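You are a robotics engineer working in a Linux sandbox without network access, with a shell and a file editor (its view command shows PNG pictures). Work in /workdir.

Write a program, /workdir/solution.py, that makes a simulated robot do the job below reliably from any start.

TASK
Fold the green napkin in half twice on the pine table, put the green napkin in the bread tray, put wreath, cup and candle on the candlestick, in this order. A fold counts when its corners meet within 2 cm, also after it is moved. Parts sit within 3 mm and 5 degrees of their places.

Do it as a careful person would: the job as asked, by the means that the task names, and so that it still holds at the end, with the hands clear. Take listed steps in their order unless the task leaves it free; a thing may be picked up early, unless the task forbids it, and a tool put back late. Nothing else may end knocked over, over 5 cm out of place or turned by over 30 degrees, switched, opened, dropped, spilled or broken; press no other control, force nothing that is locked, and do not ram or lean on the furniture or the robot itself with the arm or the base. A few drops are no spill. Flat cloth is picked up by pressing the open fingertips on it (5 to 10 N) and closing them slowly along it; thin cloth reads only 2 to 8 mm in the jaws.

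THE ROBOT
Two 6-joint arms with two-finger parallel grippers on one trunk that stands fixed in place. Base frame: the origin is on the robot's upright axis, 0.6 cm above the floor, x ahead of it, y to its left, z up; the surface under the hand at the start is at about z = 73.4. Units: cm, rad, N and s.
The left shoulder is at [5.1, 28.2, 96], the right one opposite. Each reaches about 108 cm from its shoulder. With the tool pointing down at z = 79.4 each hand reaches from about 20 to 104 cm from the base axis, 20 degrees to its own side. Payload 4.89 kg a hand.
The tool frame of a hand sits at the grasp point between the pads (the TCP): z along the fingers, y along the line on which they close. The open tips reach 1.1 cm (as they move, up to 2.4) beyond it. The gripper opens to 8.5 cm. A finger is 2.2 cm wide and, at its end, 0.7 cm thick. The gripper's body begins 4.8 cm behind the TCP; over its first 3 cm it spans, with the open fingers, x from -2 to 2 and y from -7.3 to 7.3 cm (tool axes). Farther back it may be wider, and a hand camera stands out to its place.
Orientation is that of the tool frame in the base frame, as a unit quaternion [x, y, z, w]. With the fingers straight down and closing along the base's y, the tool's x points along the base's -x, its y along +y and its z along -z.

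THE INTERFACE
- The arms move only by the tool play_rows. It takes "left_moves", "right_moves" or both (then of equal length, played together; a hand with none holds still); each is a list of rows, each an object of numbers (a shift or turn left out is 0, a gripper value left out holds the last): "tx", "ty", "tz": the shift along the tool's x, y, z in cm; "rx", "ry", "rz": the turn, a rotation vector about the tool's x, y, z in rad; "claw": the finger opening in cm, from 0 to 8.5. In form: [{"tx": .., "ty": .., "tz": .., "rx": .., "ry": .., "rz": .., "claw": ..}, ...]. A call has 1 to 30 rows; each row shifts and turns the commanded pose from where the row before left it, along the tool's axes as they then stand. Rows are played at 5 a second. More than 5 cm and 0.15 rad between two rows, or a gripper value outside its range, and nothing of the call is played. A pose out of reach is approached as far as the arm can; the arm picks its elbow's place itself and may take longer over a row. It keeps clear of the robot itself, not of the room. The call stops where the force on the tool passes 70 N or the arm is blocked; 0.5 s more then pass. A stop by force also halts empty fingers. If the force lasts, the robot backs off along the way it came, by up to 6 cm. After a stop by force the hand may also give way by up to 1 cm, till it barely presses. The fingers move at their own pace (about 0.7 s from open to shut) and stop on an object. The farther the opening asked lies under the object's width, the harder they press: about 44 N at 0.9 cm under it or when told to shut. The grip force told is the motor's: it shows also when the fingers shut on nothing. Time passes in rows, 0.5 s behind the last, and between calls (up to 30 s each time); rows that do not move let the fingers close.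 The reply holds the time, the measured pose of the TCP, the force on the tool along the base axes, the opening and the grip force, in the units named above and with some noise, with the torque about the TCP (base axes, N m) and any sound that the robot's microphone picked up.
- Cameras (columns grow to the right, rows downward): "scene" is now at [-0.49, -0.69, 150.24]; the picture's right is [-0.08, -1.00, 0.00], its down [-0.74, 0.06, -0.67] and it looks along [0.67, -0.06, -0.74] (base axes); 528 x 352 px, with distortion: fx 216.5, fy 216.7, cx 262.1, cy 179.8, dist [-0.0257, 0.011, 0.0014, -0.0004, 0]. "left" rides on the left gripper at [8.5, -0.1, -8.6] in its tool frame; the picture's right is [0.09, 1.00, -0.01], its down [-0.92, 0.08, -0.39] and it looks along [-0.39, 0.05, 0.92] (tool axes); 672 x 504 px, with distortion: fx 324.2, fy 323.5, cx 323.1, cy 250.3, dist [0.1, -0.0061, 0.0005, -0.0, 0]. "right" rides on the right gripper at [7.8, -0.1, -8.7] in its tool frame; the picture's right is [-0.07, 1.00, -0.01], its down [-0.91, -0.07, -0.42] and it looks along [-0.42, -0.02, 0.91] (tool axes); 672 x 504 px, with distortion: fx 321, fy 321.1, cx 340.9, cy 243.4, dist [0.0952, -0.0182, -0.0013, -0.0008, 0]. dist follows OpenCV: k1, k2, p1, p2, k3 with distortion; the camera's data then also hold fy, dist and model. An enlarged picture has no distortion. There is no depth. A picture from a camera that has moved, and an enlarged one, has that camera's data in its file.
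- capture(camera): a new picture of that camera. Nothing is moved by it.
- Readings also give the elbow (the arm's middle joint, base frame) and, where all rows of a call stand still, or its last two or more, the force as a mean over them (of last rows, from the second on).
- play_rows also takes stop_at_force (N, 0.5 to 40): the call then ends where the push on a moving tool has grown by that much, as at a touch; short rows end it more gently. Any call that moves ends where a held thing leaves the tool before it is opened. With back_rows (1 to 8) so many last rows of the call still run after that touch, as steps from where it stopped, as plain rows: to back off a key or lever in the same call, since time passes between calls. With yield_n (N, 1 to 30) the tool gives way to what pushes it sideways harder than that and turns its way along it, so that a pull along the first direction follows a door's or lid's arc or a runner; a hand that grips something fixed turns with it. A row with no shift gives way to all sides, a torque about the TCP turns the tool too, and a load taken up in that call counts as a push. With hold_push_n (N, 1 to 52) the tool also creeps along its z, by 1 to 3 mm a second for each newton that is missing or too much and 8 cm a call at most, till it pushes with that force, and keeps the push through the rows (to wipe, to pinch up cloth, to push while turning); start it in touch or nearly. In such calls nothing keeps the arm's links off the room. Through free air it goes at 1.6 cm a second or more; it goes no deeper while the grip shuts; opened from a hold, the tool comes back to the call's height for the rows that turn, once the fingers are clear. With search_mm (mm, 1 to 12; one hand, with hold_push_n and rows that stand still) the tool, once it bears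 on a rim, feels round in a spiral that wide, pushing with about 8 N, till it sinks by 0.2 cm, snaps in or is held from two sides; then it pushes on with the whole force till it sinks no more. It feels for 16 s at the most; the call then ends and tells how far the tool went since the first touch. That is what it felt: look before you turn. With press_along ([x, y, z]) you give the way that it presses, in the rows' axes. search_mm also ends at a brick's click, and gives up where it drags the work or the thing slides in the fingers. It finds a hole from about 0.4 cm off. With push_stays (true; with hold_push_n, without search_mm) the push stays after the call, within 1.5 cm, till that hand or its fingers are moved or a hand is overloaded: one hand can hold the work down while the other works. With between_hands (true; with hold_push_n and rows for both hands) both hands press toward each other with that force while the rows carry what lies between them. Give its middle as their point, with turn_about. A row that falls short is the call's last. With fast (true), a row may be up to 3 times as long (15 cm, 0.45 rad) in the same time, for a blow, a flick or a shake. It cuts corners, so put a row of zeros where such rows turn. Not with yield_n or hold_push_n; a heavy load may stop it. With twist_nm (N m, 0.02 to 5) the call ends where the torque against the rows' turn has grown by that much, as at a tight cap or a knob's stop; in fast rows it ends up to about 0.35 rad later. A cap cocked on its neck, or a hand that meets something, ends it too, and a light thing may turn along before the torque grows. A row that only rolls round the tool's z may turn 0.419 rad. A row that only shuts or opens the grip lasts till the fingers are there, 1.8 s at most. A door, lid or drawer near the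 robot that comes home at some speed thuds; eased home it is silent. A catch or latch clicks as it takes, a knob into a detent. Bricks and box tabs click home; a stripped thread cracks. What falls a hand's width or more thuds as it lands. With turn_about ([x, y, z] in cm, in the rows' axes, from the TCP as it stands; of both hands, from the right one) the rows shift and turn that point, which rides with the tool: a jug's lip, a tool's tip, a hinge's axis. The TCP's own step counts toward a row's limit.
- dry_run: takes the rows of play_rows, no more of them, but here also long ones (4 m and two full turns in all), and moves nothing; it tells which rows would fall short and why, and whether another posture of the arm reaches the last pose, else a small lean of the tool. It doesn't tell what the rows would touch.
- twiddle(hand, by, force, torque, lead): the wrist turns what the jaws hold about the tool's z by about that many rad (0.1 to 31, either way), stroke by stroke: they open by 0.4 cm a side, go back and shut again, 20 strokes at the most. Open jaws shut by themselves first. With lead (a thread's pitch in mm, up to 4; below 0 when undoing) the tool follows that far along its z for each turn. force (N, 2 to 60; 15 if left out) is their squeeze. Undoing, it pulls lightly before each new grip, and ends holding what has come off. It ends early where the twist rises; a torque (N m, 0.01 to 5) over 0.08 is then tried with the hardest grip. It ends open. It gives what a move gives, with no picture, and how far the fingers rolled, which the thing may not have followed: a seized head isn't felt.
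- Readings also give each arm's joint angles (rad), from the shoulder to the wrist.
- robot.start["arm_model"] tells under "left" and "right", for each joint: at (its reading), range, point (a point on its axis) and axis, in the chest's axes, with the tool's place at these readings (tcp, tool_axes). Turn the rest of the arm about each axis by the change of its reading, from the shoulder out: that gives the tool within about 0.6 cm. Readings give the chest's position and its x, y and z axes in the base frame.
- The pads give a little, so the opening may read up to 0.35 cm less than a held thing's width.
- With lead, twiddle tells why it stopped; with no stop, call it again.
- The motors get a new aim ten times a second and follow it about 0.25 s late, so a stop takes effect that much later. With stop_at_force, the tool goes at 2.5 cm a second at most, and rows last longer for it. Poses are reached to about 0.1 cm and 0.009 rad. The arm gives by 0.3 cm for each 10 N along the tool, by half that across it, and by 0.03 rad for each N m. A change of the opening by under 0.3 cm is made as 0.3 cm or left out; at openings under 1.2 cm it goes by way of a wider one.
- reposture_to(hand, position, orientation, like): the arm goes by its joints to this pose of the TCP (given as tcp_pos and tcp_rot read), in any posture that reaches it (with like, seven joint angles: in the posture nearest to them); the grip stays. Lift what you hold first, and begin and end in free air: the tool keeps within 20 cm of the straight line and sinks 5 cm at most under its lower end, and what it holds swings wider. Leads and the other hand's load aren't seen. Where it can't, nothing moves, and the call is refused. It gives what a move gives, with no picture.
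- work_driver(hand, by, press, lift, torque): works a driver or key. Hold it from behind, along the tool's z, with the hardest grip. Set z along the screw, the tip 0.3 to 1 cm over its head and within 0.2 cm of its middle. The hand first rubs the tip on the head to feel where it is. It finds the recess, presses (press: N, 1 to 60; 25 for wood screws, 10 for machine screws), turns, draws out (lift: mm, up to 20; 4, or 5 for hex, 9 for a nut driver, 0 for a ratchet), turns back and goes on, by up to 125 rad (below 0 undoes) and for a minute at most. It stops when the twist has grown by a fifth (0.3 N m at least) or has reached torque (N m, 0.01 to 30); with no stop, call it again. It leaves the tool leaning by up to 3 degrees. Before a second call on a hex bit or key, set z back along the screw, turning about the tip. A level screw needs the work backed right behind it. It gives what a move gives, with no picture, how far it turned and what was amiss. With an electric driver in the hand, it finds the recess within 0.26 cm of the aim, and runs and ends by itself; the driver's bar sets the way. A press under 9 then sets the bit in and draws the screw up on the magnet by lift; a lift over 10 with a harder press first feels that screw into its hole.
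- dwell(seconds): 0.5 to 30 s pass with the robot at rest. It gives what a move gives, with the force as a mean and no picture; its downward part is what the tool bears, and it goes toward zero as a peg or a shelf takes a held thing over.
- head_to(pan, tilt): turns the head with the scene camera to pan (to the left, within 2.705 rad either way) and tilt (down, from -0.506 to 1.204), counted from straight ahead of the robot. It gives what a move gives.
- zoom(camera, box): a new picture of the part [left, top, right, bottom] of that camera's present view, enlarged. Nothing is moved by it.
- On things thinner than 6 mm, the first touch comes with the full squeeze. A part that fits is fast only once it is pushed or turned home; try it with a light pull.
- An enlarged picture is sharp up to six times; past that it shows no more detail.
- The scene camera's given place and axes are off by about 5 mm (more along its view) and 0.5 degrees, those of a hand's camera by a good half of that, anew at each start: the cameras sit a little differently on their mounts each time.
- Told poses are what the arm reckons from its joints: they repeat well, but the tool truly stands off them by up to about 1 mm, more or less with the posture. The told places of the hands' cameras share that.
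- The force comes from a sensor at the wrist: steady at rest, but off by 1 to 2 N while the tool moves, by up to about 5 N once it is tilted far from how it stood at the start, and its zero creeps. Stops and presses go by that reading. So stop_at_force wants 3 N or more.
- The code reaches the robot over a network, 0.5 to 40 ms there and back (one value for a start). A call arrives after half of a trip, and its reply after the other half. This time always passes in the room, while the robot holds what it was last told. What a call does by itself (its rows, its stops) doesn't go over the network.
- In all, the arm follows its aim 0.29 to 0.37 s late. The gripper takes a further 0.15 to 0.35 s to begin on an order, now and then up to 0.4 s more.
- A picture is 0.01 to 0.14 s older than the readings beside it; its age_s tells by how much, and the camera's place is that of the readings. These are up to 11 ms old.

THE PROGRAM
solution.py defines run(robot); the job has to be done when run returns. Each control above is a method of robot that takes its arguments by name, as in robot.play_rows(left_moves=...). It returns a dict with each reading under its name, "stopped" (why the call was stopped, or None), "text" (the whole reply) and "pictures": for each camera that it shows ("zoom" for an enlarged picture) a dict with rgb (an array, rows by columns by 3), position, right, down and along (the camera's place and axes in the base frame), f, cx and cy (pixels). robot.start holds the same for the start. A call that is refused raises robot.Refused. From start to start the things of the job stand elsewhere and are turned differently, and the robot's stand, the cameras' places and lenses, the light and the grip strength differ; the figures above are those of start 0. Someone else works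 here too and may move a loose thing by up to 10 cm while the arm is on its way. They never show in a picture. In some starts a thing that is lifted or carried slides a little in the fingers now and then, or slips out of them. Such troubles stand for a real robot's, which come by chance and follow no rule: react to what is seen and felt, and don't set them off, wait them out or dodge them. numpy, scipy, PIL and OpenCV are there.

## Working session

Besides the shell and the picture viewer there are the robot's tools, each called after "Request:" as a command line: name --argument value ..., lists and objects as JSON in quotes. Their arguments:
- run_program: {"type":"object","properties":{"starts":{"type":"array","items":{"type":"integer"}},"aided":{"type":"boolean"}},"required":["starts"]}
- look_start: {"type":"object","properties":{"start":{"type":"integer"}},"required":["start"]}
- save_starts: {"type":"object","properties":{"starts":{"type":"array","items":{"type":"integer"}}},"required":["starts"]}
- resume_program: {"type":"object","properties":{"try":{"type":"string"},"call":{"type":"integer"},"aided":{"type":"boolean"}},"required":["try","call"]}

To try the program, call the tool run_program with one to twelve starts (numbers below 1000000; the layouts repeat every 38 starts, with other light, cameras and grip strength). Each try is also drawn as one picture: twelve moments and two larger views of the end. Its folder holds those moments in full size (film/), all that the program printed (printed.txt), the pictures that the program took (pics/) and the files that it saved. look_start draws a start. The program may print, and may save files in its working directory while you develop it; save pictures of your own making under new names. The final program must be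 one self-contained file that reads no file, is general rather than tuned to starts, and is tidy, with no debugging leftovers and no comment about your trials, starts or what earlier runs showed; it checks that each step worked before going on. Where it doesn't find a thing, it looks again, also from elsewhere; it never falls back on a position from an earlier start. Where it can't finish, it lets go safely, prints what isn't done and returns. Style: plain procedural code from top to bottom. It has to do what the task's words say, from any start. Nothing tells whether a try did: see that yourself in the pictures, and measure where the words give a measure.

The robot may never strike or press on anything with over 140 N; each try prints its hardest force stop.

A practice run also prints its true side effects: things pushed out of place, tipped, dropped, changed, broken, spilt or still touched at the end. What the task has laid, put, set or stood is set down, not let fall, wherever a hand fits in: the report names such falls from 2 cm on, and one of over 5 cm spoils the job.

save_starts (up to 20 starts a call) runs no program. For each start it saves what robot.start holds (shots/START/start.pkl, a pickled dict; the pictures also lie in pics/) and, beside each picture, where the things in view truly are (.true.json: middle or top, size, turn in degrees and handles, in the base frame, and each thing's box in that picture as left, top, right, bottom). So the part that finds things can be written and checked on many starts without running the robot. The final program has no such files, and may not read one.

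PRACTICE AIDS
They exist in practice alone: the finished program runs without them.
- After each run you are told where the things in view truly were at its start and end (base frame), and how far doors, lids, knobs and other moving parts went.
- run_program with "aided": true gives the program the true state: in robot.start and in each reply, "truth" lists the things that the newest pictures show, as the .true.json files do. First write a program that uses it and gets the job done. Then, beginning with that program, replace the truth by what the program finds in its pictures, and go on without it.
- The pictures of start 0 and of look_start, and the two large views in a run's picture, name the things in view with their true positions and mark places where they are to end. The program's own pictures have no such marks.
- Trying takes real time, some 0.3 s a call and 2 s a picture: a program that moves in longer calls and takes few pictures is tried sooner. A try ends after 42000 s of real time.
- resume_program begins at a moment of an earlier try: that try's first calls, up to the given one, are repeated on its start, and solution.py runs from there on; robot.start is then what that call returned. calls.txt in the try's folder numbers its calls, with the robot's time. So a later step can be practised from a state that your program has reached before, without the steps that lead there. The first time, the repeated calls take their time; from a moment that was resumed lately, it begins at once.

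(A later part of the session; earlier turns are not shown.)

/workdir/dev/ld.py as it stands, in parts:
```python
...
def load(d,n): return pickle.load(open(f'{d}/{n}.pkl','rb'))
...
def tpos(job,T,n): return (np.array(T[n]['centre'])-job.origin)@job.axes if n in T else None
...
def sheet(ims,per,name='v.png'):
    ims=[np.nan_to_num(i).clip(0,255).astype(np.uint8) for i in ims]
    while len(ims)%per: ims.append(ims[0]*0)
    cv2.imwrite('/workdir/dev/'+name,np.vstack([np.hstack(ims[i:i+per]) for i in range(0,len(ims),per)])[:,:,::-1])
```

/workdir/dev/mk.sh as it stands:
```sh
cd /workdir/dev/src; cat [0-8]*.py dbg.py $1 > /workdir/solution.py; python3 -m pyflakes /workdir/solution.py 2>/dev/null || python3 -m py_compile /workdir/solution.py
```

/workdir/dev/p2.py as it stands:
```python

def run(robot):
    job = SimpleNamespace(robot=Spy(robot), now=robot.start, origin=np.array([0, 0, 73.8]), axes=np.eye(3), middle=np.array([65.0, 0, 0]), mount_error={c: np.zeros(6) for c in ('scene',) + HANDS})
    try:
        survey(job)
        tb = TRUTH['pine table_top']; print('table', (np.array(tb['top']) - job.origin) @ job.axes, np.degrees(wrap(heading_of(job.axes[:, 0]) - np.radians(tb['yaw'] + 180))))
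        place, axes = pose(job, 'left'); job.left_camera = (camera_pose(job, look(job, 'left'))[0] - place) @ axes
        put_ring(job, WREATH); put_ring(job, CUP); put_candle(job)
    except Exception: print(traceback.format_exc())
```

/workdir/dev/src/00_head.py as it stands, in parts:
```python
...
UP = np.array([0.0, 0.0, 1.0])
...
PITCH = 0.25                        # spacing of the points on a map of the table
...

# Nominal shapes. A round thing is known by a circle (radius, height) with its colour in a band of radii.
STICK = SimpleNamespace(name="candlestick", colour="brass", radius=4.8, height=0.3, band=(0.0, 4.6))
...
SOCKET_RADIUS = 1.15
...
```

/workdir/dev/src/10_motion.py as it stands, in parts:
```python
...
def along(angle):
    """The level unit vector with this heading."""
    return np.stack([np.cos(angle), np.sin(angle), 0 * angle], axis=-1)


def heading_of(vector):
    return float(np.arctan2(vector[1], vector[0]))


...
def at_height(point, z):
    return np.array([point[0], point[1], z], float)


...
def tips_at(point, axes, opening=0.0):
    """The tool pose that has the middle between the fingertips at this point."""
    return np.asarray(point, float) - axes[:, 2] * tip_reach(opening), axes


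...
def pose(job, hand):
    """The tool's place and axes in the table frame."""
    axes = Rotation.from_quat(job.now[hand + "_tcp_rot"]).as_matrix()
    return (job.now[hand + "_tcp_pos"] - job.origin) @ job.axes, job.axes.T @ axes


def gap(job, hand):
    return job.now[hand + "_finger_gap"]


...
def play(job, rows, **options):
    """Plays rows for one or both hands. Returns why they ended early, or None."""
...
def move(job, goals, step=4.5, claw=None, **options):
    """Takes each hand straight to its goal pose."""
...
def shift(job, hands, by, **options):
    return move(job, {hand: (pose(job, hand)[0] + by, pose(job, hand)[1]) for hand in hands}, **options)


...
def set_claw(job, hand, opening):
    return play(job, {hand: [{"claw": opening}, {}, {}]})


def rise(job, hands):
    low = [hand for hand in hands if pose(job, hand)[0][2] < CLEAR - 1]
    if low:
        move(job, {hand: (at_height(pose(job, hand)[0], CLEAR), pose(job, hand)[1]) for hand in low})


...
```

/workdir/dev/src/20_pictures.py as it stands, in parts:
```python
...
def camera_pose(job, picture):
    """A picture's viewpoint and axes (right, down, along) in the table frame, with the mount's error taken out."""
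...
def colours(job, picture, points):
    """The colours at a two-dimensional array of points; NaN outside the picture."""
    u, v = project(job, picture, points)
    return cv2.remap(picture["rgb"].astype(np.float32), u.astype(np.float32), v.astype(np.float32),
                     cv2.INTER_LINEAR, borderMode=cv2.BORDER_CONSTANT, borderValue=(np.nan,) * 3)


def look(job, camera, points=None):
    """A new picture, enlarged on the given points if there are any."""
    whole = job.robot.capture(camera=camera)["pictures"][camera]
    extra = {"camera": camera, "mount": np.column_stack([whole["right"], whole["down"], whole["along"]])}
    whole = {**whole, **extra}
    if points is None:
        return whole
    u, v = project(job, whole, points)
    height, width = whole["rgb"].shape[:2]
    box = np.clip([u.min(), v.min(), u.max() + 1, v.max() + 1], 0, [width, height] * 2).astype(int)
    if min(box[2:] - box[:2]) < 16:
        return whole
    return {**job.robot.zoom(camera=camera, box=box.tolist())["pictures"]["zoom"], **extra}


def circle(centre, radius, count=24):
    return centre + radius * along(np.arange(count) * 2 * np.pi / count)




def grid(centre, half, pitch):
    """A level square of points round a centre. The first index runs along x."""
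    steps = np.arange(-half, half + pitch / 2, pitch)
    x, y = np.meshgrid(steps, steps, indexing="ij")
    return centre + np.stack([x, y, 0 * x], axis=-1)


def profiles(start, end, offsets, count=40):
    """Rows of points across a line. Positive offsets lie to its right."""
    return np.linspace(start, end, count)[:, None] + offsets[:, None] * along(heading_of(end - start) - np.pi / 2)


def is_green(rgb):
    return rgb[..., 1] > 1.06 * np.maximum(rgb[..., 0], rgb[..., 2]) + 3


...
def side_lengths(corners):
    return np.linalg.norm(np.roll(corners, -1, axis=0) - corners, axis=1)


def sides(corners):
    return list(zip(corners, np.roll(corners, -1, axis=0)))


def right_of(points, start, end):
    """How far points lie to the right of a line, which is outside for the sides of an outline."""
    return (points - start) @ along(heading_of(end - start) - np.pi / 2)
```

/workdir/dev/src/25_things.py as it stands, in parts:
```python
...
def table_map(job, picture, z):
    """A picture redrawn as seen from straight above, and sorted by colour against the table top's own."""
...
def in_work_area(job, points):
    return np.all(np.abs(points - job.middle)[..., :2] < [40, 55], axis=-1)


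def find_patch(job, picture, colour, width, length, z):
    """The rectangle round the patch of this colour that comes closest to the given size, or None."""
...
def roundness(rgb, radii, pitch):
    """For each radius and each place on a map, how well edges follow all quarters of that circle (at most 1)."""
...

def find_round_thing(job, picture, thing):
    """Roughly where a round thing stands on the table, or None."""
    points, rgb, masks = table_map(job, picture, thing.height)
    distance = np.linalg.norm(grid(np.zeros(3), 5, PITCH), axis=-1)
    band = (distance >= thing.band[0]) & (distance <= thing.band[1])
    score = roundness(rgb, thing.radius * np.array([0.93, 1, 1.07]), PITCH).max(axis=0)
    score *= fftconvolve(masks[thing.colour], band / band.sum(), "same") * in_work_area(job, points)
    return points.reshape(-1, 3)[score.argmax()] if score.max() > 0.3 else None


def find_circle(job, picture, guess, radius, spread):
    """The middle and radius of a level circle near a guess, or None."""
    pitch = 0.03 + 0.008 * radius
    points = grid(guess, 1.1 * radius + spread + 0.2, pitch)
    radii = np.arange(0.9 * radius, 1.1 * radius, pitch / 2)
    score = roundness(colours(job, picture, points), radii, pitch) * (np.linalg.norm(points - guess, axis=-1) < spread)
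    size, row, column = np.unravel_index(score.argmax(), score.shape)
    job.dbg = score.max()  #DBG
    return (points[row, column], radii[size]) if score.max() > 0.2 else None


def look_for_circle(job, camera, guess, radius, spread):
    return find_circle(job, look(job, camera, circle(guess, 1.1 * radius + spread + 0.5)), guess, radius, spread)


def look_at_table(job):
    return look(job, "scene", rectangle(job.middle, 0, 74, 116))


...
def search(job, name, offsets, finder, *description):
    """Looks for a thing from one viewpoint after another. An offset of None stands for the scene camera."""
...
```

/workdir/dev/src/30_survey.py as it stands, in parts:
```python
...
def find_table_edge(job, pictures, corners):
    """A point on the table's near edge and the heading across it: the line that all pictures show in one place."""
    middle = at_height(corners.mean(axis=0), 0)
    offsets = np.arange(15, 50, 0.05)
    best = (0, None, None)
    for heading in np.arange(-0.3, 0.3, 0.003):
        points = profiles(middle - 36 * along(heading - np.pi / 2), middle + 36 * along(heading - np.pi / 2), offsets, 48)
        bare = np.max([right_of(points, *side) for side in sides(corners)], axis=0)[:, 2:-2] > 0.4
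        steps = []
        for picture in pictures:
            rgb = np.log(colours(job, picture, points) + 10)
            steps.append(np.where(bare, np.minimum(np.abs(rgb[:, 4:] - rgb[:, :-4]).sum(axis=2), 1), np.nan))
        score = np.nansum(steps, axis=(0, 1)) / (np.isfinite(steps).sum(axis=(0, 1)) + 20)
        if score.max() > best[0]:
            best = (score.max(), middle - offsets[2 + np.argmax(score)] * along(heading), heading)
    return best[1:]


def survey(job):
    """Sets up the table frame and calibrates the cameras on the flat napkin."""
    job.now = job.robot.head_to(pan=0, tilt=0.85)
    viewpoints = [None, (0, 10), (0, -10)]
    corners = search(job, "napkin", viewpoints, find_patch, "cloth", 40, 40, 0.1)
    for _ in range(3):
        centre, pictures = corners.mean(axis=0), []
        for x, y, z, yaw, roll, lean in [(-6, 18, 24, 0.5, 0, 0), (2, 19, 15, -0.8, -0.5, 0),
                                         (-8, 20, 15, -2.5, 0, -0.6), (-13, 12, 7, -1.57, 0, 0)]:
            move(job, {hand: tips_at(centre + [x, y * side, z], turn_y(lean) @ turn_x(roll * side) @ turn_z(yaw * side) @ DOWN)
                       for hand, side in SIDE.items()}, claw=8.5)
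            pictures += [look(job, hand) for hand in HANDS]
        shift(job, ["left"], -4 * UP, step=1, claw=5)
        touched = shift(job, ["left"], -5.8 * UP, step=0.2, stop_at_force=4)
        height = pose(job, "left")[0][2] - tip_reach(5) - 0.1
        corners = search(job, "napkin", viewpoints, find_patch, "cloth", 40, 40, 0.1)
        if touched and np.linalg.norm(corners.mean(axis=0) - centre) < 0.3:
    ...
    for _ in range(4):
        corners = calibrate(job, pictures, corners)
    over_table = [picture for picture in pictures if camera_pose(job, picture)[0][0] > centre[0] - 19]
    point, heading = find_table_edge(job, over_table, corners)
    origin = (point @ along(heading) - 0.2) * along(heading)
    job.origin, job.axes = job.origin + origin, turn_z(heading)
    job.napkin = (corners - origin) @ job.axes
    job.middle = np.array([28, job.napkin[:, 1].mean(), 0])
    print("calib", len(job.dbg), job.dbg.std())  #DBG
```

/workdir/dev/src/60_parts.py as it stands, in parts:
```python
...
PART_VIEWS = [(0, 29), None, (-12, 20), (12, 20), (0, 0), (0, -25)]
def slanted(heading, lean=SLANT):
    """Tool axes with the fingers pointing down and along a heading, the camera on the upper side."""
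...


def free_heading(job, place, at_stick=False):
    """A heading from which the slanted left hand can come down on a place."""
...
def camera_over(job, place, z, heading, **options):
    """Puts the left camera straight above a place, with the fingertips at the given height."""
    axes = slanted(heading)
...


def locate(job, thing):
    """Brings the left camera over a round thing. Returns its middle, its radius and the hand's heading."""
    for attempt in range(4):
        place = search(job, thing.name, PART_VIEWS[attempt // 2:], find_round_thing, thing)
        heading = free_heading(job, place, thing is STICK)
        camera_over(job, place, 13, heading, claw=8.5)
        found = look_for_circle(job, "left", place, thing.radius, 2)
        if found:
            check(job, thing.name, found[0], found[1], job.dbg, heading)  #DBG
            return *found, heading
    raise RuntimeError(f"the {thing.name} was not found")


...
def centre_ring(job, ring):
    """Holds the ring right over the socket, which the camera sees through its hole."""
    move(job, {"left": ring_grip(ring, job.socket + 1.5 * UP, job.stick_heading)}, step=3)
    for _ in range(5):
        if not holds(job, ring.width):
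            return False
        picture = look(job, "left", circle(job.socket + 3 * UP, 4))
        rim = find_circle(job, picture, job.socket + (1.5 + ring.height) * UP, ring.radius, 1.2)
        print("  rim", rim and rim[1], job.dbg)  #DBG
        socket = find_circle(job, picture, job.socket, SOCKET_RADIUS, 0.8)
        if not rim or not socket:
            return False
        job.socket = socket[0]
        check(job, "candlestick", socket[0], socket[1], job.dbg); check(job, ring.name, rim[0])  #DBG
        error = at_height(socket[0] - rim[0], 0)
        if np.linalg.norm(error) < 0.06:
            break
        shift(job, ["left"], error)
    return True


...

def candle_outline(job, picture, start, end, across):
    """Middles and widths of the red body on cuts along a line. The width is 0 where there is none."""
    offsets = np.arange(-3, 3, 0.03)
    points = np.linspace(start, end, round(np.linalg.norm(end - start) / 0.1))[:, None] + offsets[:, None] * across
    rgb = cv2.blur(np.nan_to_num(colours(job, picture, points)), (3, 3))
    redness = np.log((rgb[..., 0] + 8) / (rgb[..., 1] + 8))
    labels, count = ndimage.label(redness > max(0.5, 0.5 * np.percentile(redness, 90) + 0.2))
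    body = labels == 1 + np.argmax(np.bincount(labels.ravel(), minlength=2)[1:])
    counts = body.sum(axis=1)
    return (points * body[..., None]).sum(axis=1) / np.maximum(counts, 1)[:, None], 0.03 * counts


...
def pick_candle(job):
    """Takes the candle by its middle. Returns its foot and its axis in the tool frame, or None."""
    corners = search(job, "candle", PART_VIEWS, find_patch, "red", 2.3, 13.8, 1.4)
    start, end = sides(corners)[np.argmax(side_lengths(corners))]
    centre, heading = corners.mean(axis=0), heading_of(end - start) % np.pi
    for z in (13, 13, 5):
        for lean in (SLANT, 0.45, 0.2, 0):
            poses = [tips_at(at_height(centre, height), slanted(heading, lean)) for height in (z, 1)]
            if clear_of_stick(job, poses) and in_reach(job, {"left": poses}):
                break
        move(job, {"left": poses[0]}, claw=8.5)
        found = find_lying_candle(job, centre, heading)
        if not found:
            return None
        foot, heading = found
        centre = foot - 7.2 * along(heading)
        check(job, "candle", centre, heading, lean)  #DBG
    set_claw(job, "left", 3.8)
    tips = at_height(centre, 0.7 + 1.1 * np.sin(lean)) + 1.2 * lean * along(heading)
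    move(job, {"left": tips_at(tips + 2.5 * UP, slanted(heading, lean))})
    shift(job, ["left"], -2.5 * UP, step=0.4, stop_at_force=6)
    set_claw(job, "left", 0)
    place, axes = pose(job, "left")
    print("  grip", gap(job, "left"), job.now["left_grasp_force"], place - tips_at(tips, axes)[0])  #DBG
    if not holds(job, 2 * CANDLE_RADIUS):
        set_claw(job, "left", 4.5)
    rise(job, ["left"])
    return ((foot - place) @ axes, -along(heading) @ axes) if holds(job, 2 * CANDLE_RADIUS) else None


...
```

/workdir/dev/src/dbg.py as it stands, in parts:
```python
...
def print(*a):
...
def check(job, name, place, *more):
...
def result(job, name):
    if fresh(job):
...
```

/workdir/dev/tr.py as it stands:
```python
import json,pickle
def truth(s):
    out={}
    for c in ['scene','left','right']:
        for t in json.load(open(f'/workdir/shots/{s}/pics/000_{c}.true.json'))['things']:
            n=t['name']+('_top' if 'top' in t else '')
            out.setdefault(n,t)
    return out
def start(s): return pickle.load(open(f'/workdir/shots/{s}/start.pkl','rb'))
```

```bash
cd /workdir/dev; cat >> ld.py <<'E'
def state(f):
    D=pickle.load(open(f,'rb')); pic=D.pop('pic'); T=D.pop('truth'); return SimpleNamespace(**D),pic,T
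def files(pat): return sorted(glob.glob('/workdir/runs/'+pat))
E
cat > t_c.py <<'E'
exec(open('/workdir/dev/ld.py').read())
def fc(job,pic,guess,lo,hi,spread):
    pitch=0.025+0.006*hi; points=grid(guess,hi+spread+0.2,pitch); radii=np.arange(lo,hi,pitch); rgb=colours(job,pic,points)
    sc=np.maximum(roundness(rgb,radii,pitch),0)*(np.linalg.norm(points-guess,axis=-1)<spread)
    tot=(sc**2).sum(0); r,c=np.unravel_index(tot.argmax(),tot.shape)
    im=np.nan_to_num(rgb).astype(np.uint8); k=320/len(im); im=cv2.resize(im,(320,320))
    for rr in (lo,hi): cv2.circle(im,(int((c+.5)*k),int((r+.5)*k)),int(rr/pitch*k),(0,255,255),1)
    ims.append(im)
    return points[r,c],sc[:,r,c].max()
ims=[]
for f in [g for d in files('020*') for g in sorted(glob.glob(d+'/*centre_ring*'))[:2]][:6]:
    job,pic,T=state(f); s=T['brass candlestick']['size'][2]; top=at_height(tpos(job,T,'brass candlestick'),s); w=tpos(job,T,'leaf wreath')
    a=fc(job,pic,top,0.95,1.45,0.8); b=fc(job,pic,w,1.85,2.8,1.2)
    print(f[14:35],(a[0]-top)[:2],round(a[1],2),(b[0]-w)[:2],round(b[1],2),(camera_pose(job,pic)[0]-top))
for f in files('020*/*put_ring_scene*'):
    job,pic,T=state(f); w=tpos(job,T,'leaf wreath')+0.75*UP; b=fc(job,pic,w,1.9,2.8,2.5); print((b[0]-w)[:2],b[1])
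sheet(ims,6)
E
python3 t_c.py
```

```text
020_start23/018_centr [-0.23 -0.12] 0.6 [-0.02 -0.02] 0.94 [-0.18  0.18 15.91]
020_start23/019_centr [ 0.01 -0.06] 0.64 [0.02 0.02] 0.91 [-0.34  0.11 15.89]
020_start28/018_centr [-0.23 -0.02] 0.63 [-0.15  0.02] 0.9 [ 0.24 -0.31 15.57]
020_start37/018_centr [-0.12  0.01] 0.7 [-0.02  0.11] 0.9 [-0.25  1.   15.66]
020_start37/019_centr [-0.09 -0.06] 0.59 [-0.02  0.11] 0.91 [-0.42  0.9  15.63]
020_start5/020_centre [-0.23 -0.12] 0.61 [-0.06  0.02] 0.9 [-0.04  0.54 15.67]
[-0.07  0.1 ] 0.16616339635346228
[-0.9   2.02] 0.19141437527388325
[-0.86  1.94] 0.16349532941477404
[-0.32  0.02] 0.19359175452903588
```

View /workdir/dev/v.png

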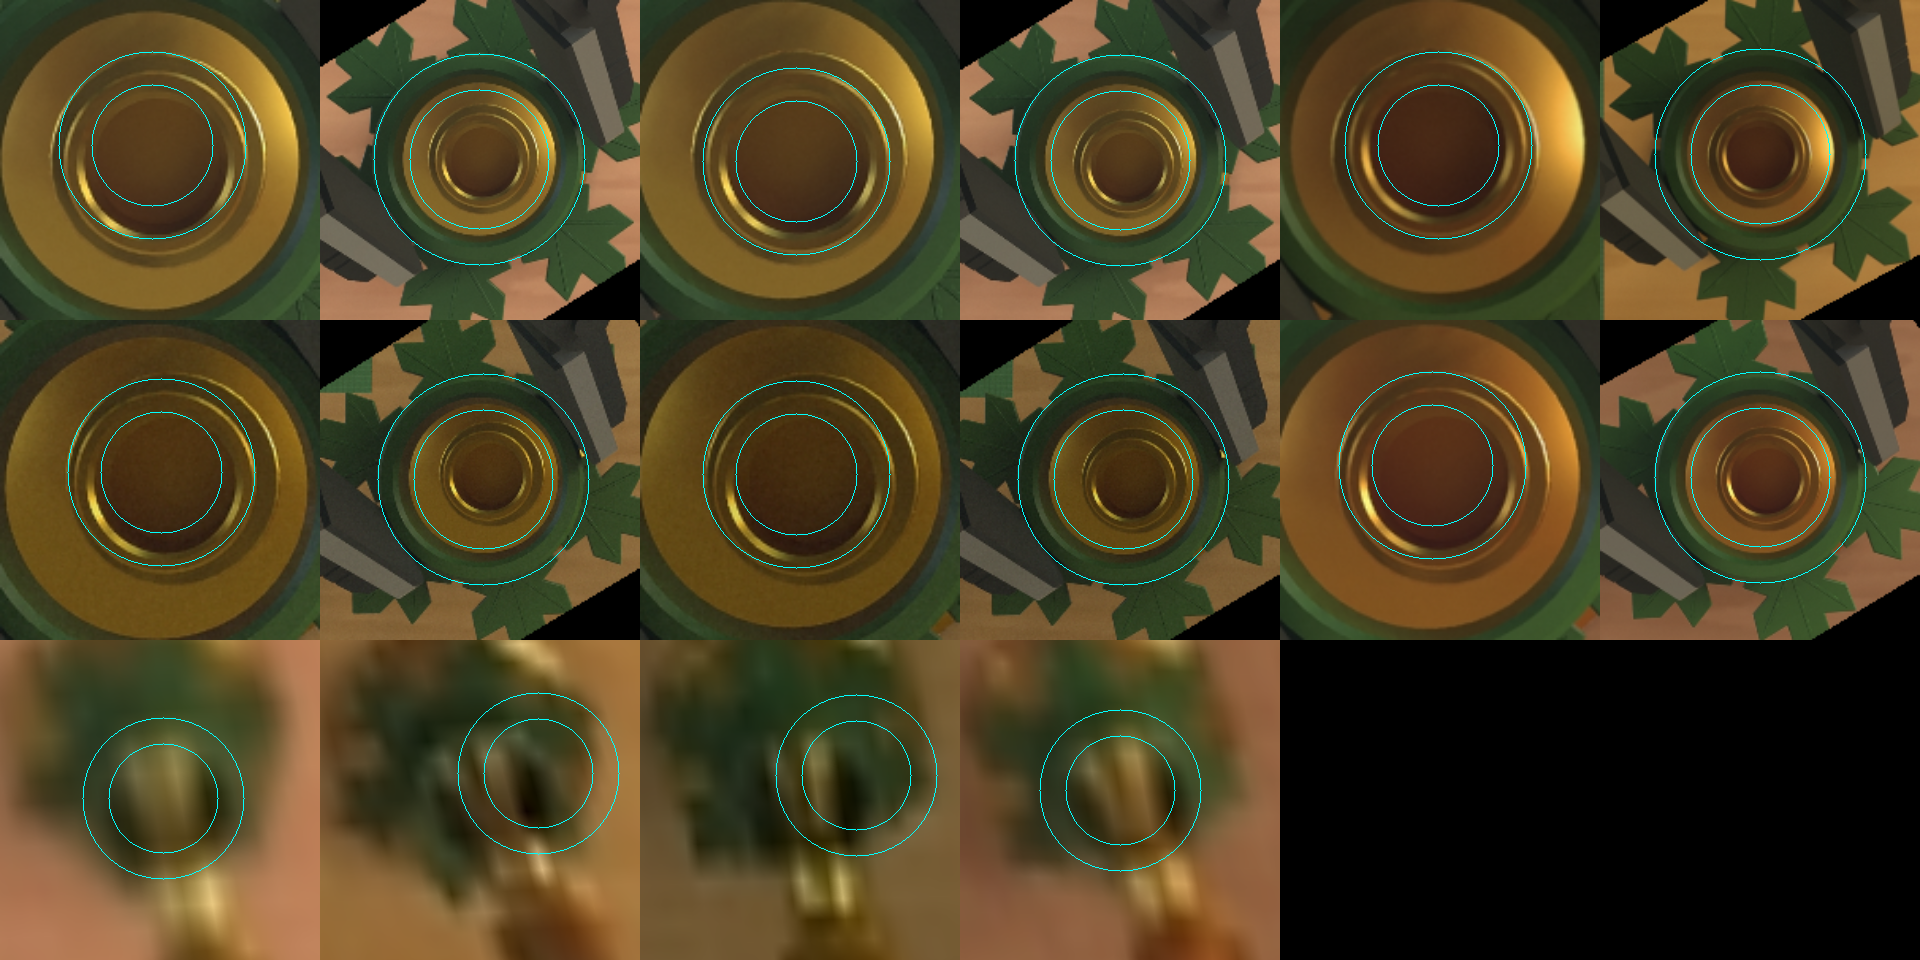

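```bash
cd /workdir/dev; cat > t_e.py <<'E'
exec(open('/workdir/dev/ld.py').read())
ims=[]
for d in files('020*37'):
    job,_,T=state(sorted(glob.glob(d+'/*.pkl'))[-1])
    for f in sorted(glob.glob(d+'/*survey_[lr]*')):
        pic=state(f)[1]; print(camera_pose(job,pic)[0])
        P=profiles(job.middle*[0,1,0]+[0,48,0],job.middle*[0,1,0]-[0,48,0],np.arange(-2,2,0.05),1920); im=colours(job,pic,P).transpose(1,0,2).copy(); im[40,::6]=255; ims.append(im)
sheet(ims,1)
for d in files('020*'):
    for f in sorted(glob.glob(d+'/*locate*'))[-6:-3]:
        job,pic,T=state(f); p=tpos(job,T,'brass candlestick'); o=[]
        for th in (SimpleNamespace(colour='leaf',radius=4.8,height=0.3,band=(2.2,4)),SimpleNamespace(colour='leaf',radius=2.3,height=2.5,band=(2.2,4))):
            points, rgb, masks = table_map(job, pic, th.height)
            distance = np.linalg.norm(grid(np.zeros(3), 5, PITCH), axis=-1); band = (distance >= th.band[0]) & (distance <= th.band[1])
            sc = roundness(rgb, th.radius * np.array([0.93, 1, 1.07]), PITCH).max(axis=0)*fftconvolve(masks[th.colour], band / band.sum(), "same") * in_work_area(job, points)*(points[...,1]>job.middle[1]+21)
            dd=np.linalg.norm((points-p)[...,:2],axis=-1); o.append('%.2f/%.2f'%(sc[dd<2].max(),sc[dd>2].max()))
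        c=find_patch(job,pic,'leaf',8,8,1.5)
        print(f[14:],o,c is not None and ((c.mean(0)-p)[:2],side_lengths(c)[:2]))
E
python3 t_e.py
```

```text
[20.55  4.77 34.4 ]
[ 21.32 -23.16  34.52]
[28.37 20.11 21.68]
[ 31.07 -37.3   21.67]
[23.   16.76 26.86]
[ 24.91 -32.98  27.07]
[18.82 11.   17.35]
[ 20.9  -28.13  17.54]
020_start23/021_locate_left.pkl ['0.30/0.13', '0.12/0.10'] False
020_start23/022_locate_scene.pkl ['0.45/0.15', '0.37/0.13'] False
020_start23/023_locate_left.pkl ['0.10/0.09', '0.09/0.09'] False
020_start28/020_locate_left.pkl ['0.32/0.11', '0.29/0.07'] False
020_start28/021_locate_scene.pkl ['0.22/0.08', '0.33/0.14'] False
020_start28/022_locate_left.pkl ['0.27/0.07', '0.09/0.08'] False
020_start37/023_locate_left.pkl ['0.22/0.09', '0.08/0.05'] False
020_start37/024_locate_scene.pkl ['0.31/0.12', '0.29/0.07'] False
020_start37/025_locate_left.pkl ['0.00/0.01', '0.00/0.05'] False
020_start5/026_locate_left.pkl ['0.32/0.09', '0.10/0.07'] False
020_start5/027_locate_scene.pkl ['0.33/0.08', '0.29/0.11'] False
020_start5/028_locate_left.pkl ['0.00/0.06', '0.00/0.05'] False
```

View /workdir/dev/v.png

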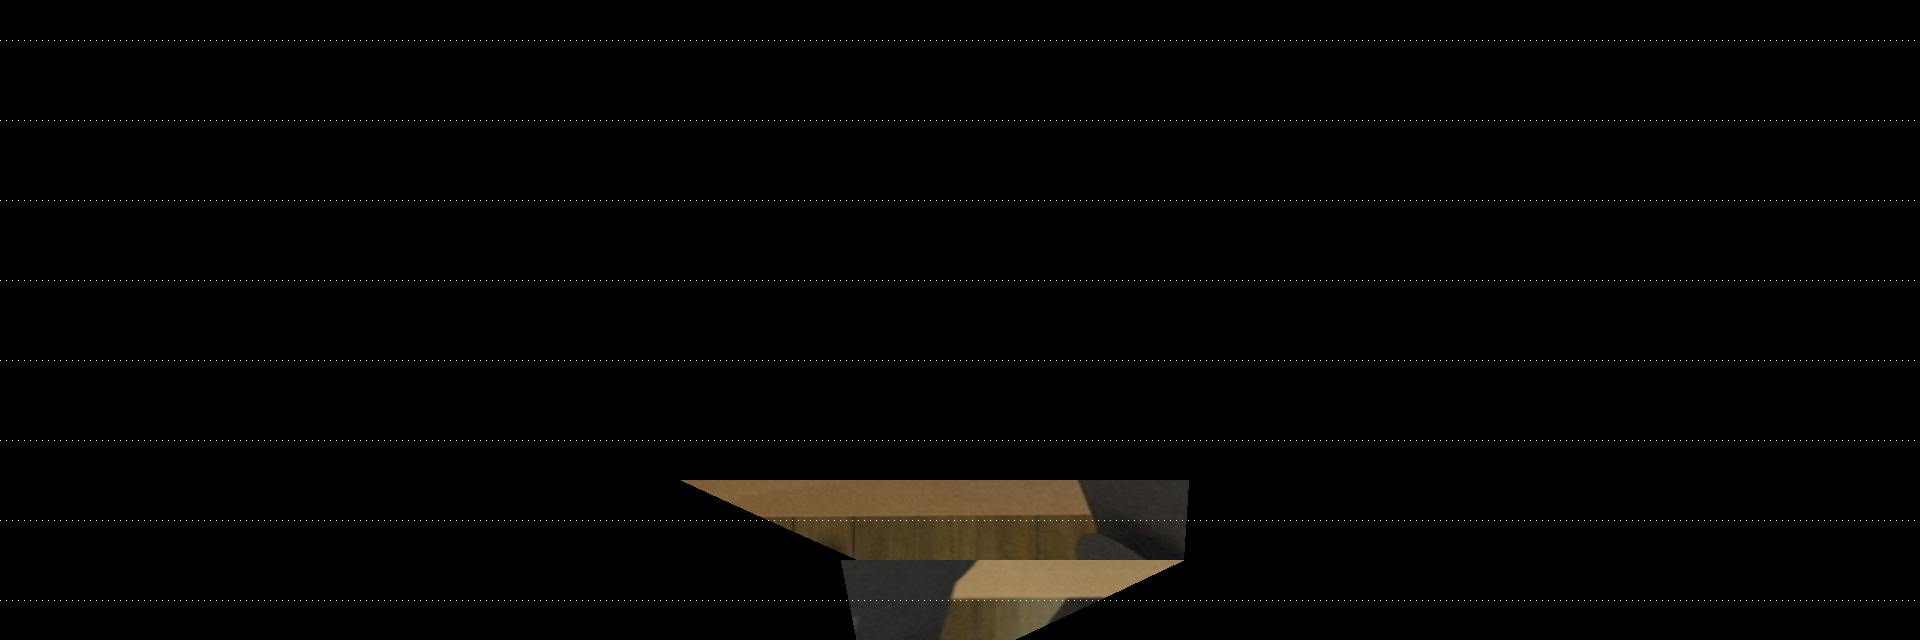

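```bash
cd /workdir/dev/src; python3 - <<'E'
def sub(f,a,b,new):
    s=open(f).read(); i=s.index(a); j=s.index(b,i) if b else len(s); open(f,'w').write(s[:i]+new+s[j:])
def rep(f,a,b):
    s=open(f).read(); assert a in s,a; open(f,'w').write(s.replace(a,b))
open('../ed.py','w').write('''import os
os.chdir('/workdir/dev/src')
def sub(f,a,b,new):
    s=open(f).read(); i=s.index(a); j=s.index(b,i) if b else len(s); open(f,'w').write(s[:i]+new+s[j:])
def rep(f,a,b):
    s=open(f).read(); assert a in s,a; open(f,'w').write(s.replace(a,b))
''')
sub('00_head.py','# Nominal shapes',None,'''# Nominal shapes. A round thing is known by a circle (radius, height) and by its colour in a band of radii;
# all its circular edges lie in the range of rims. A seat's height is a share of the candlestick's.
STICK = SimpleNamespace(name="candlestick", radius=4.8, height=0.3, colour="brass", band=(0.0, 4.6), rims=(4.4, 5.2))
WREATH = SimpleNamespace(name="wreath", radius=2.2, height=1.5, colour="leaf", band=(2.2, 4.0), rims=(1.85, 2.8),
                         width=5.2, grip=1.15, seat=0.10)
CUP = SimpleNamespace(name="cup", radius=2.65, height=1.5, colour="grey", band=(1.2, 2.7), rims=(2.2, 2.95),
                      width=5.4, grip=0.95, seat=0.74)
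SOCKET_RIMS = (0.95, 1.45)
CANDLE_RADIUS = 1.05
''')
sub('20_pictures.py','    height, width = whole','    return {**job','''    size = np.array(whole["rgb"].shape[1::-1])
    low, high = np.array([u.min(), v.min()]), np.array([u.max(), v.max()])
    margin = np.maximum(size / 6 - (high - low), 2) / 2
    box = np.clip([low - margin, high + margin], 0, size).astype(int).ravel()
    if min(box[2:] - box[:2]) < 16:
        return whole
''')
sub('25_things.py','def find_round_thing','def look_at_table','''def find_round_thing(job, picture, thing):
    """Roughly where a round thing stands on the table beside the napkin, or None."""
    points, rgb, masks = table_map(job, picture, thing.height)
    wreathed = thing is STICK and job.wreathed
    distance = np.linalg.norm(grid(np.zeros(3), 5, PITCH), axis=-1)
    band = (distance >= thing.band[0]) & (distance <= thing.band[1])
    score = roundness(rgb, thing.radius * np.array([0.93, 1, 1.07]), PITCH).max(axis=0)
    score *= fftconvolve(masks["leaf" if wreathed else thing.colour], band / band.sum(), "same")
    score *= in_work_area(job, points) & (outside(points, job.napkin) > 1)
    return points.reshape(-1, 3)[score.argmax()] if score.max() > (0.13 if wreathed else 0.3) else None


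def find_circles(job, picture, guess, rims, spread):
    """The common middle of level circles near a guess and the radius of the clearest, or None."""
    pitch = 0.025 + 0.006 * rims[1]
    points, radii = grid(guess, rims[1] + spread + 0.2, pitch), np.arange(*rims, pitch)
    score = np.maximum(roundness(colours(job, picture, points), radii, pitch), 0)
    score *= np.linalg.norm(points - guess, axis=-1) < spread
    row, column = np.unravel_index((score ** 2).sum(axis=0).argmax(), score.shape[1:])
    job.dbg = score[:, row, column].max()  #DBG
    return (points[row, column], radii[score[:, row, column].argmax()]) if score[:, row, column].max() > 0.25 else None


def look_for_circles(job, camera, guess, rims, spread):
    return find_circles(job, look(job, camera, circle(guess, rims[1] + spread + 0.5)), guess, rims, spread)


''')
rep('20_pictures.py','''    return (points - start) @ along(heading_of(end - start) - np.pi / 2)
''','''    return (points - start) @ along(heading_of(end - start) - np.pi / 2)


def outside(points, corners):
    return np.max([right_of(points, *side) for side in sides(corners)], axis=0)
''')
rep('30_survey.py','np.max([right_of(points, *side) for side in sides(corners)], axis=0)','outside(points, corners)')
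rep('30_survey.py','''(2, 19, 15, -0.8, -0.5, 0),
                                         (-8, 20, 15, -2.5, 0, -0.6), (''','''(2, 19, 15, -0.8, -0.5, 0), (-8, 20, 15, -2.5, 0, -0.6),
                                         (-16, 20, 22, -1.57, 0, 0), (''')
rep('30_survey.py','''    print("calib"''','''    place, axes = pose(job, "left")
    job.left_camera = (camera_pose(job, look(job, "left"))[0] - place) @ axes
    print("calib"''')
sub('60_parts.py','def locate(','def candle_outline','''def locate(job, thing, place=None):
    """Brings the left camera over a round thing. Returns its middle, its radius and the hand's heading."""
    for attempt in range(5):
        if attempt or place is None:
            place = search(job, thing.name, PART_VIEWS[max(attempt - 1, 0):], find_round_thing, thing)
        heading = free_heading(job, place, thing is STICK)
        rise(job, ["left"])
        camera_over(job, place, 13, heading, claw=8.5)
        found = look_for_circles(job, "left", at_height(place, thing.height), thing.rims, 1.5)
        if found:
            check(job, thing.name, found[0], found[1], job.dbg, heading)  #DBG
            return *found, heading
        print("  no circles", thing.name, job.dbg)  #DBG
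    raise RuntimeError(f"the {thing.name} was not found")


def locate_stick(job):
    """Finds the top of the socket. The candlestick is as tall as its foot is wide."""
    place, radius, job.stick_heading = locate(job, STICK, job.socket)
    job.socket = at_height(place, job.socket[2] if job.wreathed else 2 * radius - 0.05)


def ring_grip(ring, bottom, heading):
    """The tool pose that holds wreath or cup with the middle of its underside at a given place."""
    return tips_at(bottom + ring.grip * UP + 0.7 * along(heading), slanted(heading), ring.width)


def holds(job, width):
    return abs(gap(job, "left") - width) < 0.7


def let_go(job, opening):
    set_claw(job, "left", opening)
    shift(job, ["left"], 1.5 * UP, step=1)
    job.picked_at = None


def put_back(job):
    """Sets down what the left hand still holds where it was picked up."""
    if job.picked_at and gap(job, "left") > 1:
        rise(job, ["left"])
        move(job, {"left": (at_height(job.picked_at[0], pose(job, "left")[0][2]), job.picked_at[1])})
        move(job, {"left": (job.picked_at[0] + 2 * UP, job.picked_at[1])}, step=3)
        shift(job, ["left"], -2.3 * UP, step=0.3, stop_at_force=4)
        let_go(job, min(gap(job, "left") + 2, 8.5))
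    job.picked_at = None


def pick_ring(job, ring):
    place, _, heading = locate(job, ring)
    move(job, {"left": ring_grip(ring, at_height(place, 3), heading)})
    found = look_for_circles(job, "left", place, ring.rims, 1)
    if not found:
        return False
    move(job, {"left": ring_grip(ring, at_height(found[0], 0), heading)}, claw=7, step=0.6, stop_at_force=12)
    set_claw(job, "left", ring.width - 1.2)
    print("  grip", gap(job, "left"), job.now["left_grasp_force"])  #DBG
    job.picked_at = pose(job, "left")
    if not holds(job, ring.width):
        let_go(job, 7.5)
    rise(job, ["left"])
    return holds(job, ring.width)


def centre_ring(job, ring):
    """Holds the ring right over the socket, and checks through its hole that the socket is still there."""
    move(job, {"left": ring_grip(ring, job.socket + 1.5 * UP, job.stick_heading)}, step=3)
    for _ in range(3):
        picture = look(job, "left", circle(job.socket + 3 * UP, 4))
        rim = find_circles(job, picture, job.socket + (1.5 + ring.height) * UP, ring.rims, 1.2)
        if not holds(job, ring.width) or not rim:
            return False
        check(job, ring.name, rim[0], job.dbg)  #DBG
        error = at_height(job.socket - rim[0], 0)
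        if np.linalg.norm(error) < 0.06:
            break
        shift(job, ["left"], error)
    socket = find_circles(job, picture, job.socket, SOCKET_RIMS, 0.8)
    print("  socket", socket and socket[0] - job.socket, job.dbg)  #DBG
    return bool(socket) and np.linalg.norm(socket[0] - job.socket) < 0.5


def lower_ring(job, ring):
    """Lowers the held ring till it rests, feeling for the way if it catches, and lets go."""
    seated = ring_grip(ring, job.socket * [1, 1, ring.seat], job.stick_heading)[0][2]
    for _ in range(3):
        shift(job, ["left"], (seated - 0.8 - pose(job, "left")[0][2]) * UP, step=0.35, stop_at_force=4)
        place, axes = pose(job, "left")
        print("  above seat", place[2] - seated)  #DBG
        if place[2] < seated + 1.0 or not holds(job, ring.width):
            let_go(job, 7.5)
            return
        play(job, {"left": [{}] * 3}, hold_push_n=8, search_mm=5, press_along=(-UP @ axes).tolist())


def ring_offset(job, ring):
    """How far a ring on the candlestick sits off its axis, seen from above. None if it isn't on it."""
    centre = job.socket * [1, 1, ring.seat]
    picture = look(job, "left", circle(centre, 7))
    if ring is CUP:
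        rgb = colours(job, picture, circle(centre, 2)[None])
        found = find_circles(job, picture, centre + ring.height * UP, ring.rims, 1.5)
        print("  cup colour", np.median(rgb[0], axis=0), job.dbg)  #DBG
        return at_height(found[0] - centre, 0) if found and is_green(rgb).mean() < 0.3 else None
    points = grid(centre + 0.3 * UP, 6.5, 0.05)
    leaves = ndimage.binary_opening(is_green(colours(job, picture, points)), iterations=2)
    leaves |= np.linalg.norm(points - centre, axis=-1) < 2.7
    print("  leaves", leaves.sum() * 0.05 ** 2)  #DBG
    return at_height(points[leaves].mean(axis=0) - centre, 0) if leaves.sum() * 0.05 ** 2 > 40 else None


def put_ring(job, ring):
    """Puts wreath or cup over the socket onto its seat."""
    for _ in range(7):
        locate_stick(job)
        offset = ring_offset(job, ring)
        if offset is None:
            if pick_ring(job, ring) and centre_ring(job, ring):
                lower_ring(job, ring)
            put_back(job)
            continue
        job.wreathed = True
        print("  offset", offset); result(job, ring.name)  #DBG
        if np.linalg.norm(offset) < 0.22:
            return
        move(job, {"left": ring_grip(ring, job.socket + offset, job.stick_heading)}, claw=7.5)
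        shift(job, ["left"], (ring.seat - 1) * job.socket[2] * UP, step=0.5, stop_at_force=8)
        set_claw(job, "left", ring.width - 1.2)
        shift(job, ["left"], 0.6 * UP - offset, step=0.3)
        lower_ring(job, ring)
    raise RuntimeError(f"the {ring.name} does not sit on the candlestick")


''')
rep('60_parts.py','find_circle(job, picture, job.socket, SOCKET_RADIUS, 0.8)','find_circles(job, picture, job.socket, SOCKET_RIMS, 0.8)')
rep('../p2.py',"mount_error={c","socket=None, wreathed=False, picked_at=None, mount_error={c")
E
sh ../mk.sh ../p2.py
```

```text
(no output)
```

Request:
run_program --starts '[23,5,28,37]' --aided true

```text
start 23: the program ran to its end; ended at 109 s after 117 calls; force stops 0; side effects: none; picture: runs/021_start23/film.png
truly, at the start (base frame, cm): green napkin middle [69.9, -6.3, 73.8], its own corners [[51.0, 14.7, 73.8], [48.9, -25.2, 73.8], [88.9, -27.3, 73.8], [91.0, 12.6, 73.8]], 100% lying open; pine table top [77.2, -57.7, 73.8], turned 177.0 degrees; bread tray top [65.9, -44.0, 74.4], turned -87.0 degrees; brass candlestick middle [97.0, 19.3, 78.7], turned 85.0 degrees; leaf wreath middle [77.5, 27.7, 74.6], turned -101.0 degrees; drip cup middle [80.8, 17.1, 74.6], turned 71.0 degrees; red candle middle [64.6, 23.0, 75.2], turned -160.0 degrees; candle rest middle [64.4, 23.3, 74.3], turned -69.0 degrees
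truly, at the end (base frame, cm): green napkin middle [69.9, -6.3, 73.8], its own corners [[51.0, 14.7, 73.8], [48.9, -25.2, 73.8], [88.9, -27.3, 73.8], [91.0, 12.6, 73.8]], 100% lying open; pine table top [77.2, -57.7, 73.8], turned 177.0 degrees; bread tray top [65.9, -44.0, 74.4], turned -87.0 degrees; brass candlestick middle [97.0, 19.3, 78.7], turned 85.0 degrees; leaf wreath middle [96.9, 19.2, 75.6], turned -104.0 degrees; drip cup middle [80.8, 17.1, 74.6], turned 71.0 degrees; red candle middle [64.6, 23.0, 75.2], turned -160.0 degrees; bread tray middle [65.9, -44.0, 75.1], turned -87.0 degrees

start 5: the program ran to its end; ended at 148 s after 147 calls; force stops 0; side effects: none; picture: runs/021_start5/film.png
truly, at the start (base frame, cm): green napkin middle [53.4, 5.3, 74.1], its own corners [[33.2, 25.1, 74.1], [33.5, -14.9, 74.1], [73.5, -14.6, 74.1], [73.2, 25.4, 74.1]], 100% lying open; pine table top [69.6, -44.9, 74.0], turned -177.0 degrees; bread tray top [63.2, -34.2, 74.7], turned -88.0 degrees; brass candlestick middle [73.4, 36.5, 78.9], turned 168.0 degrees; leaf wreath middle [48.5, 41.3, 74.8], turned 44.0 degrees; drip cup middle [62.8, 29.7, 74.8], turned -91.0 degrees; red candle middle [39.3, 36.7, 75.3], turned -172.0 degrees; candle rest middle [38.7, 35.7, 74.6], turned -53.0 degrees
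truly, at the end (base frame, cm): green napkin middle [53.4, 5.3, 74.1], its own corners [[33.2, 25.1, 74.1], [33.5, -14.9, 74.1], [73.5, -14.6, 74.1], [73.2, 25.4, 74.1]], 100% lying open; pine table top [69.6, -44.9, 74.0], turned -177.0 degrees; bread tray top [63.2, -34.2, 74.7], turned -88.0 degrees; brass candlestick middle [73.4, 35.8, 78.9], turned 170.0 degrees; leaf wreath middle [73.4, 35.7, 75.8], turned 51.0 degrees; drip cup middle [73.3, 35.8, 81.9], turned -98.0 degrees; red candle middle [73.4, 35.8, 88.3], turned -37.0 degrees; candle rest middle [38.8, 35.7, 74.6], turned -52.0 degrees; door lever middle [101.5, 68.5, 102.1], turned to -0.0 degrees (shut 0.0, open 40.0)
truly, parts that move: door lever turns from 0 (shut) to 40 (open) degrees: -0 at the start, -0 to -0 on the way, -0 at the end

start 28: the program ran to its end; ended at 150 s after 150 calls; force stops 0; side effects: none; picture: runs/021_start28/film.png
truly, at the start (base frame, cm): green napkin middle [66.6, 4.6, 74.9], its own corners [[47.7, 25.6, 74.9], [45.6, -14.4, 74.9], [85.6, -16.4, 74.9], [87.6, 23.5, 74.9]], 100% lying open; pine table top [74.0, -46.9, 74.9], turned 177.0 degrees; bread tray top [69.9, -31.3, 75.5], turned -90.0 degrees; brass candlestick middle [74.5, 31.8, 79.6], turned 102.0 degrees; leaf wreath middle [62.9, 37.7, 75.7], turned -98.0 degrees; drip cup middle [59.9, 28.5, 75.7], turned 90.0 degrees; red candle middle [47.2, 37.1, 76.3], turned 96.0 degrees; bread tray middle [69.9, -31.3, 76.2], turned -90.0 degrees; candle rest middle [47.2, 37.5, 75.4], turned -84.0 degrees
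truly, at the end (base frame, cm): green napkin middle [66.6, 4.6, 74.9], its own corners [[47.7, 25.6, 74.9], [45.6, -14.4, 74.9], [85.6, -16.4, 74.9], [87.6, 23.5, 74.9]], 100% lying open; pine table top [74.0, -46.9, 74.9], turned 177.0 degrees; bread tray top [69.9, -31.3, 75.5], turned -90.0 degrees; brass candlestick middle [74.6, 30.9, 79.6], turned 103.0 degrees; leaf wreath middle [74.5, 30.9, 76.6], turned -98.0 degrees; drip cup middle [74.6, 30.8, 82.6], turned 89.0 degrees; red candle middle [74.5, 30.9, 88.8], turned -51.0 degrees; candle rest middle [47.3, 37.5, 75.4], turned -84.0 degrees

start 37: the program ran to its end; ended at 139 s after 151 calls; force stops 0; side effects: none; picture: runs/021_start37/film.png
truly, at the start (base frame, cm): green napkin middle [63.1, -9.3, 74.4], its own corners [[44.0, 11.5, 74.4], [42.2, -28.4, 74.4], [82.2, -30.2, 74.4], [84.0, 9.7, 74.4]], 100% lying open; pine table top [64.2, -60.6, 74.4], turned 179.0 degrees; bread tray top [52.5, -44.7, 75.0], turned -92.0 degrees; brass candlestick middle [88.1, 16.0, 79.2], turned -121.0 degrees; leaf wreath middle [51.5, 23.4, 75.2], turned -16.0 degrees; drip cup middle [71.6, 17.8, 75.2], turned 165.0 degrees; red candle middle [38.2, 23.4, 75.7], turned -111.0 degrees; bread tray middle [52.5, -44.7, 75.7], turned -92.0 degrees; door lever middle [104.6, 50.1, 102.4], turned to -0.0 degrees (shut 0.0, open 40.0); candle rest middle [38.2, 23.4, 74.9], turned -160.0 degrees
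truly, at the end (base frame, cm): green napkin middle [63.1, -9.3, 74.4], its own corners [[44.0, 11.5, 74.4], [42.2, -28.4, 74.4], [82.2, -30.2, 74.4], [84.0, 9.7, 74.4]], 100% lying open; pine table top [64.2, -60.6, 74.4], turned 179.0 degrees; bread tray top [52.5, -44.7, 75.0], turned -92.0 degrees; brass candlestick middle [88.7, 15.4, 79.2], turned -120.0 degrees; leaf wreath middle [88.7, 15.4, 76.1], turned -15.0 degrees; drip cup middle [88.6, 15.4, 82.3], turned 165.0 degrees; red candle middle [88.7, 15.2, 88.8], turned -49.0 degrees; door lever middle [104.6, 50.1, 102.4], turned to -0.0 degrees (shut 0.0, open 40.0)
truly, parts that move: door lever turns from 0 (shut) to 40 (open) degrees: -0 at the start, -0 to -0 on the way, -0 at the end
```

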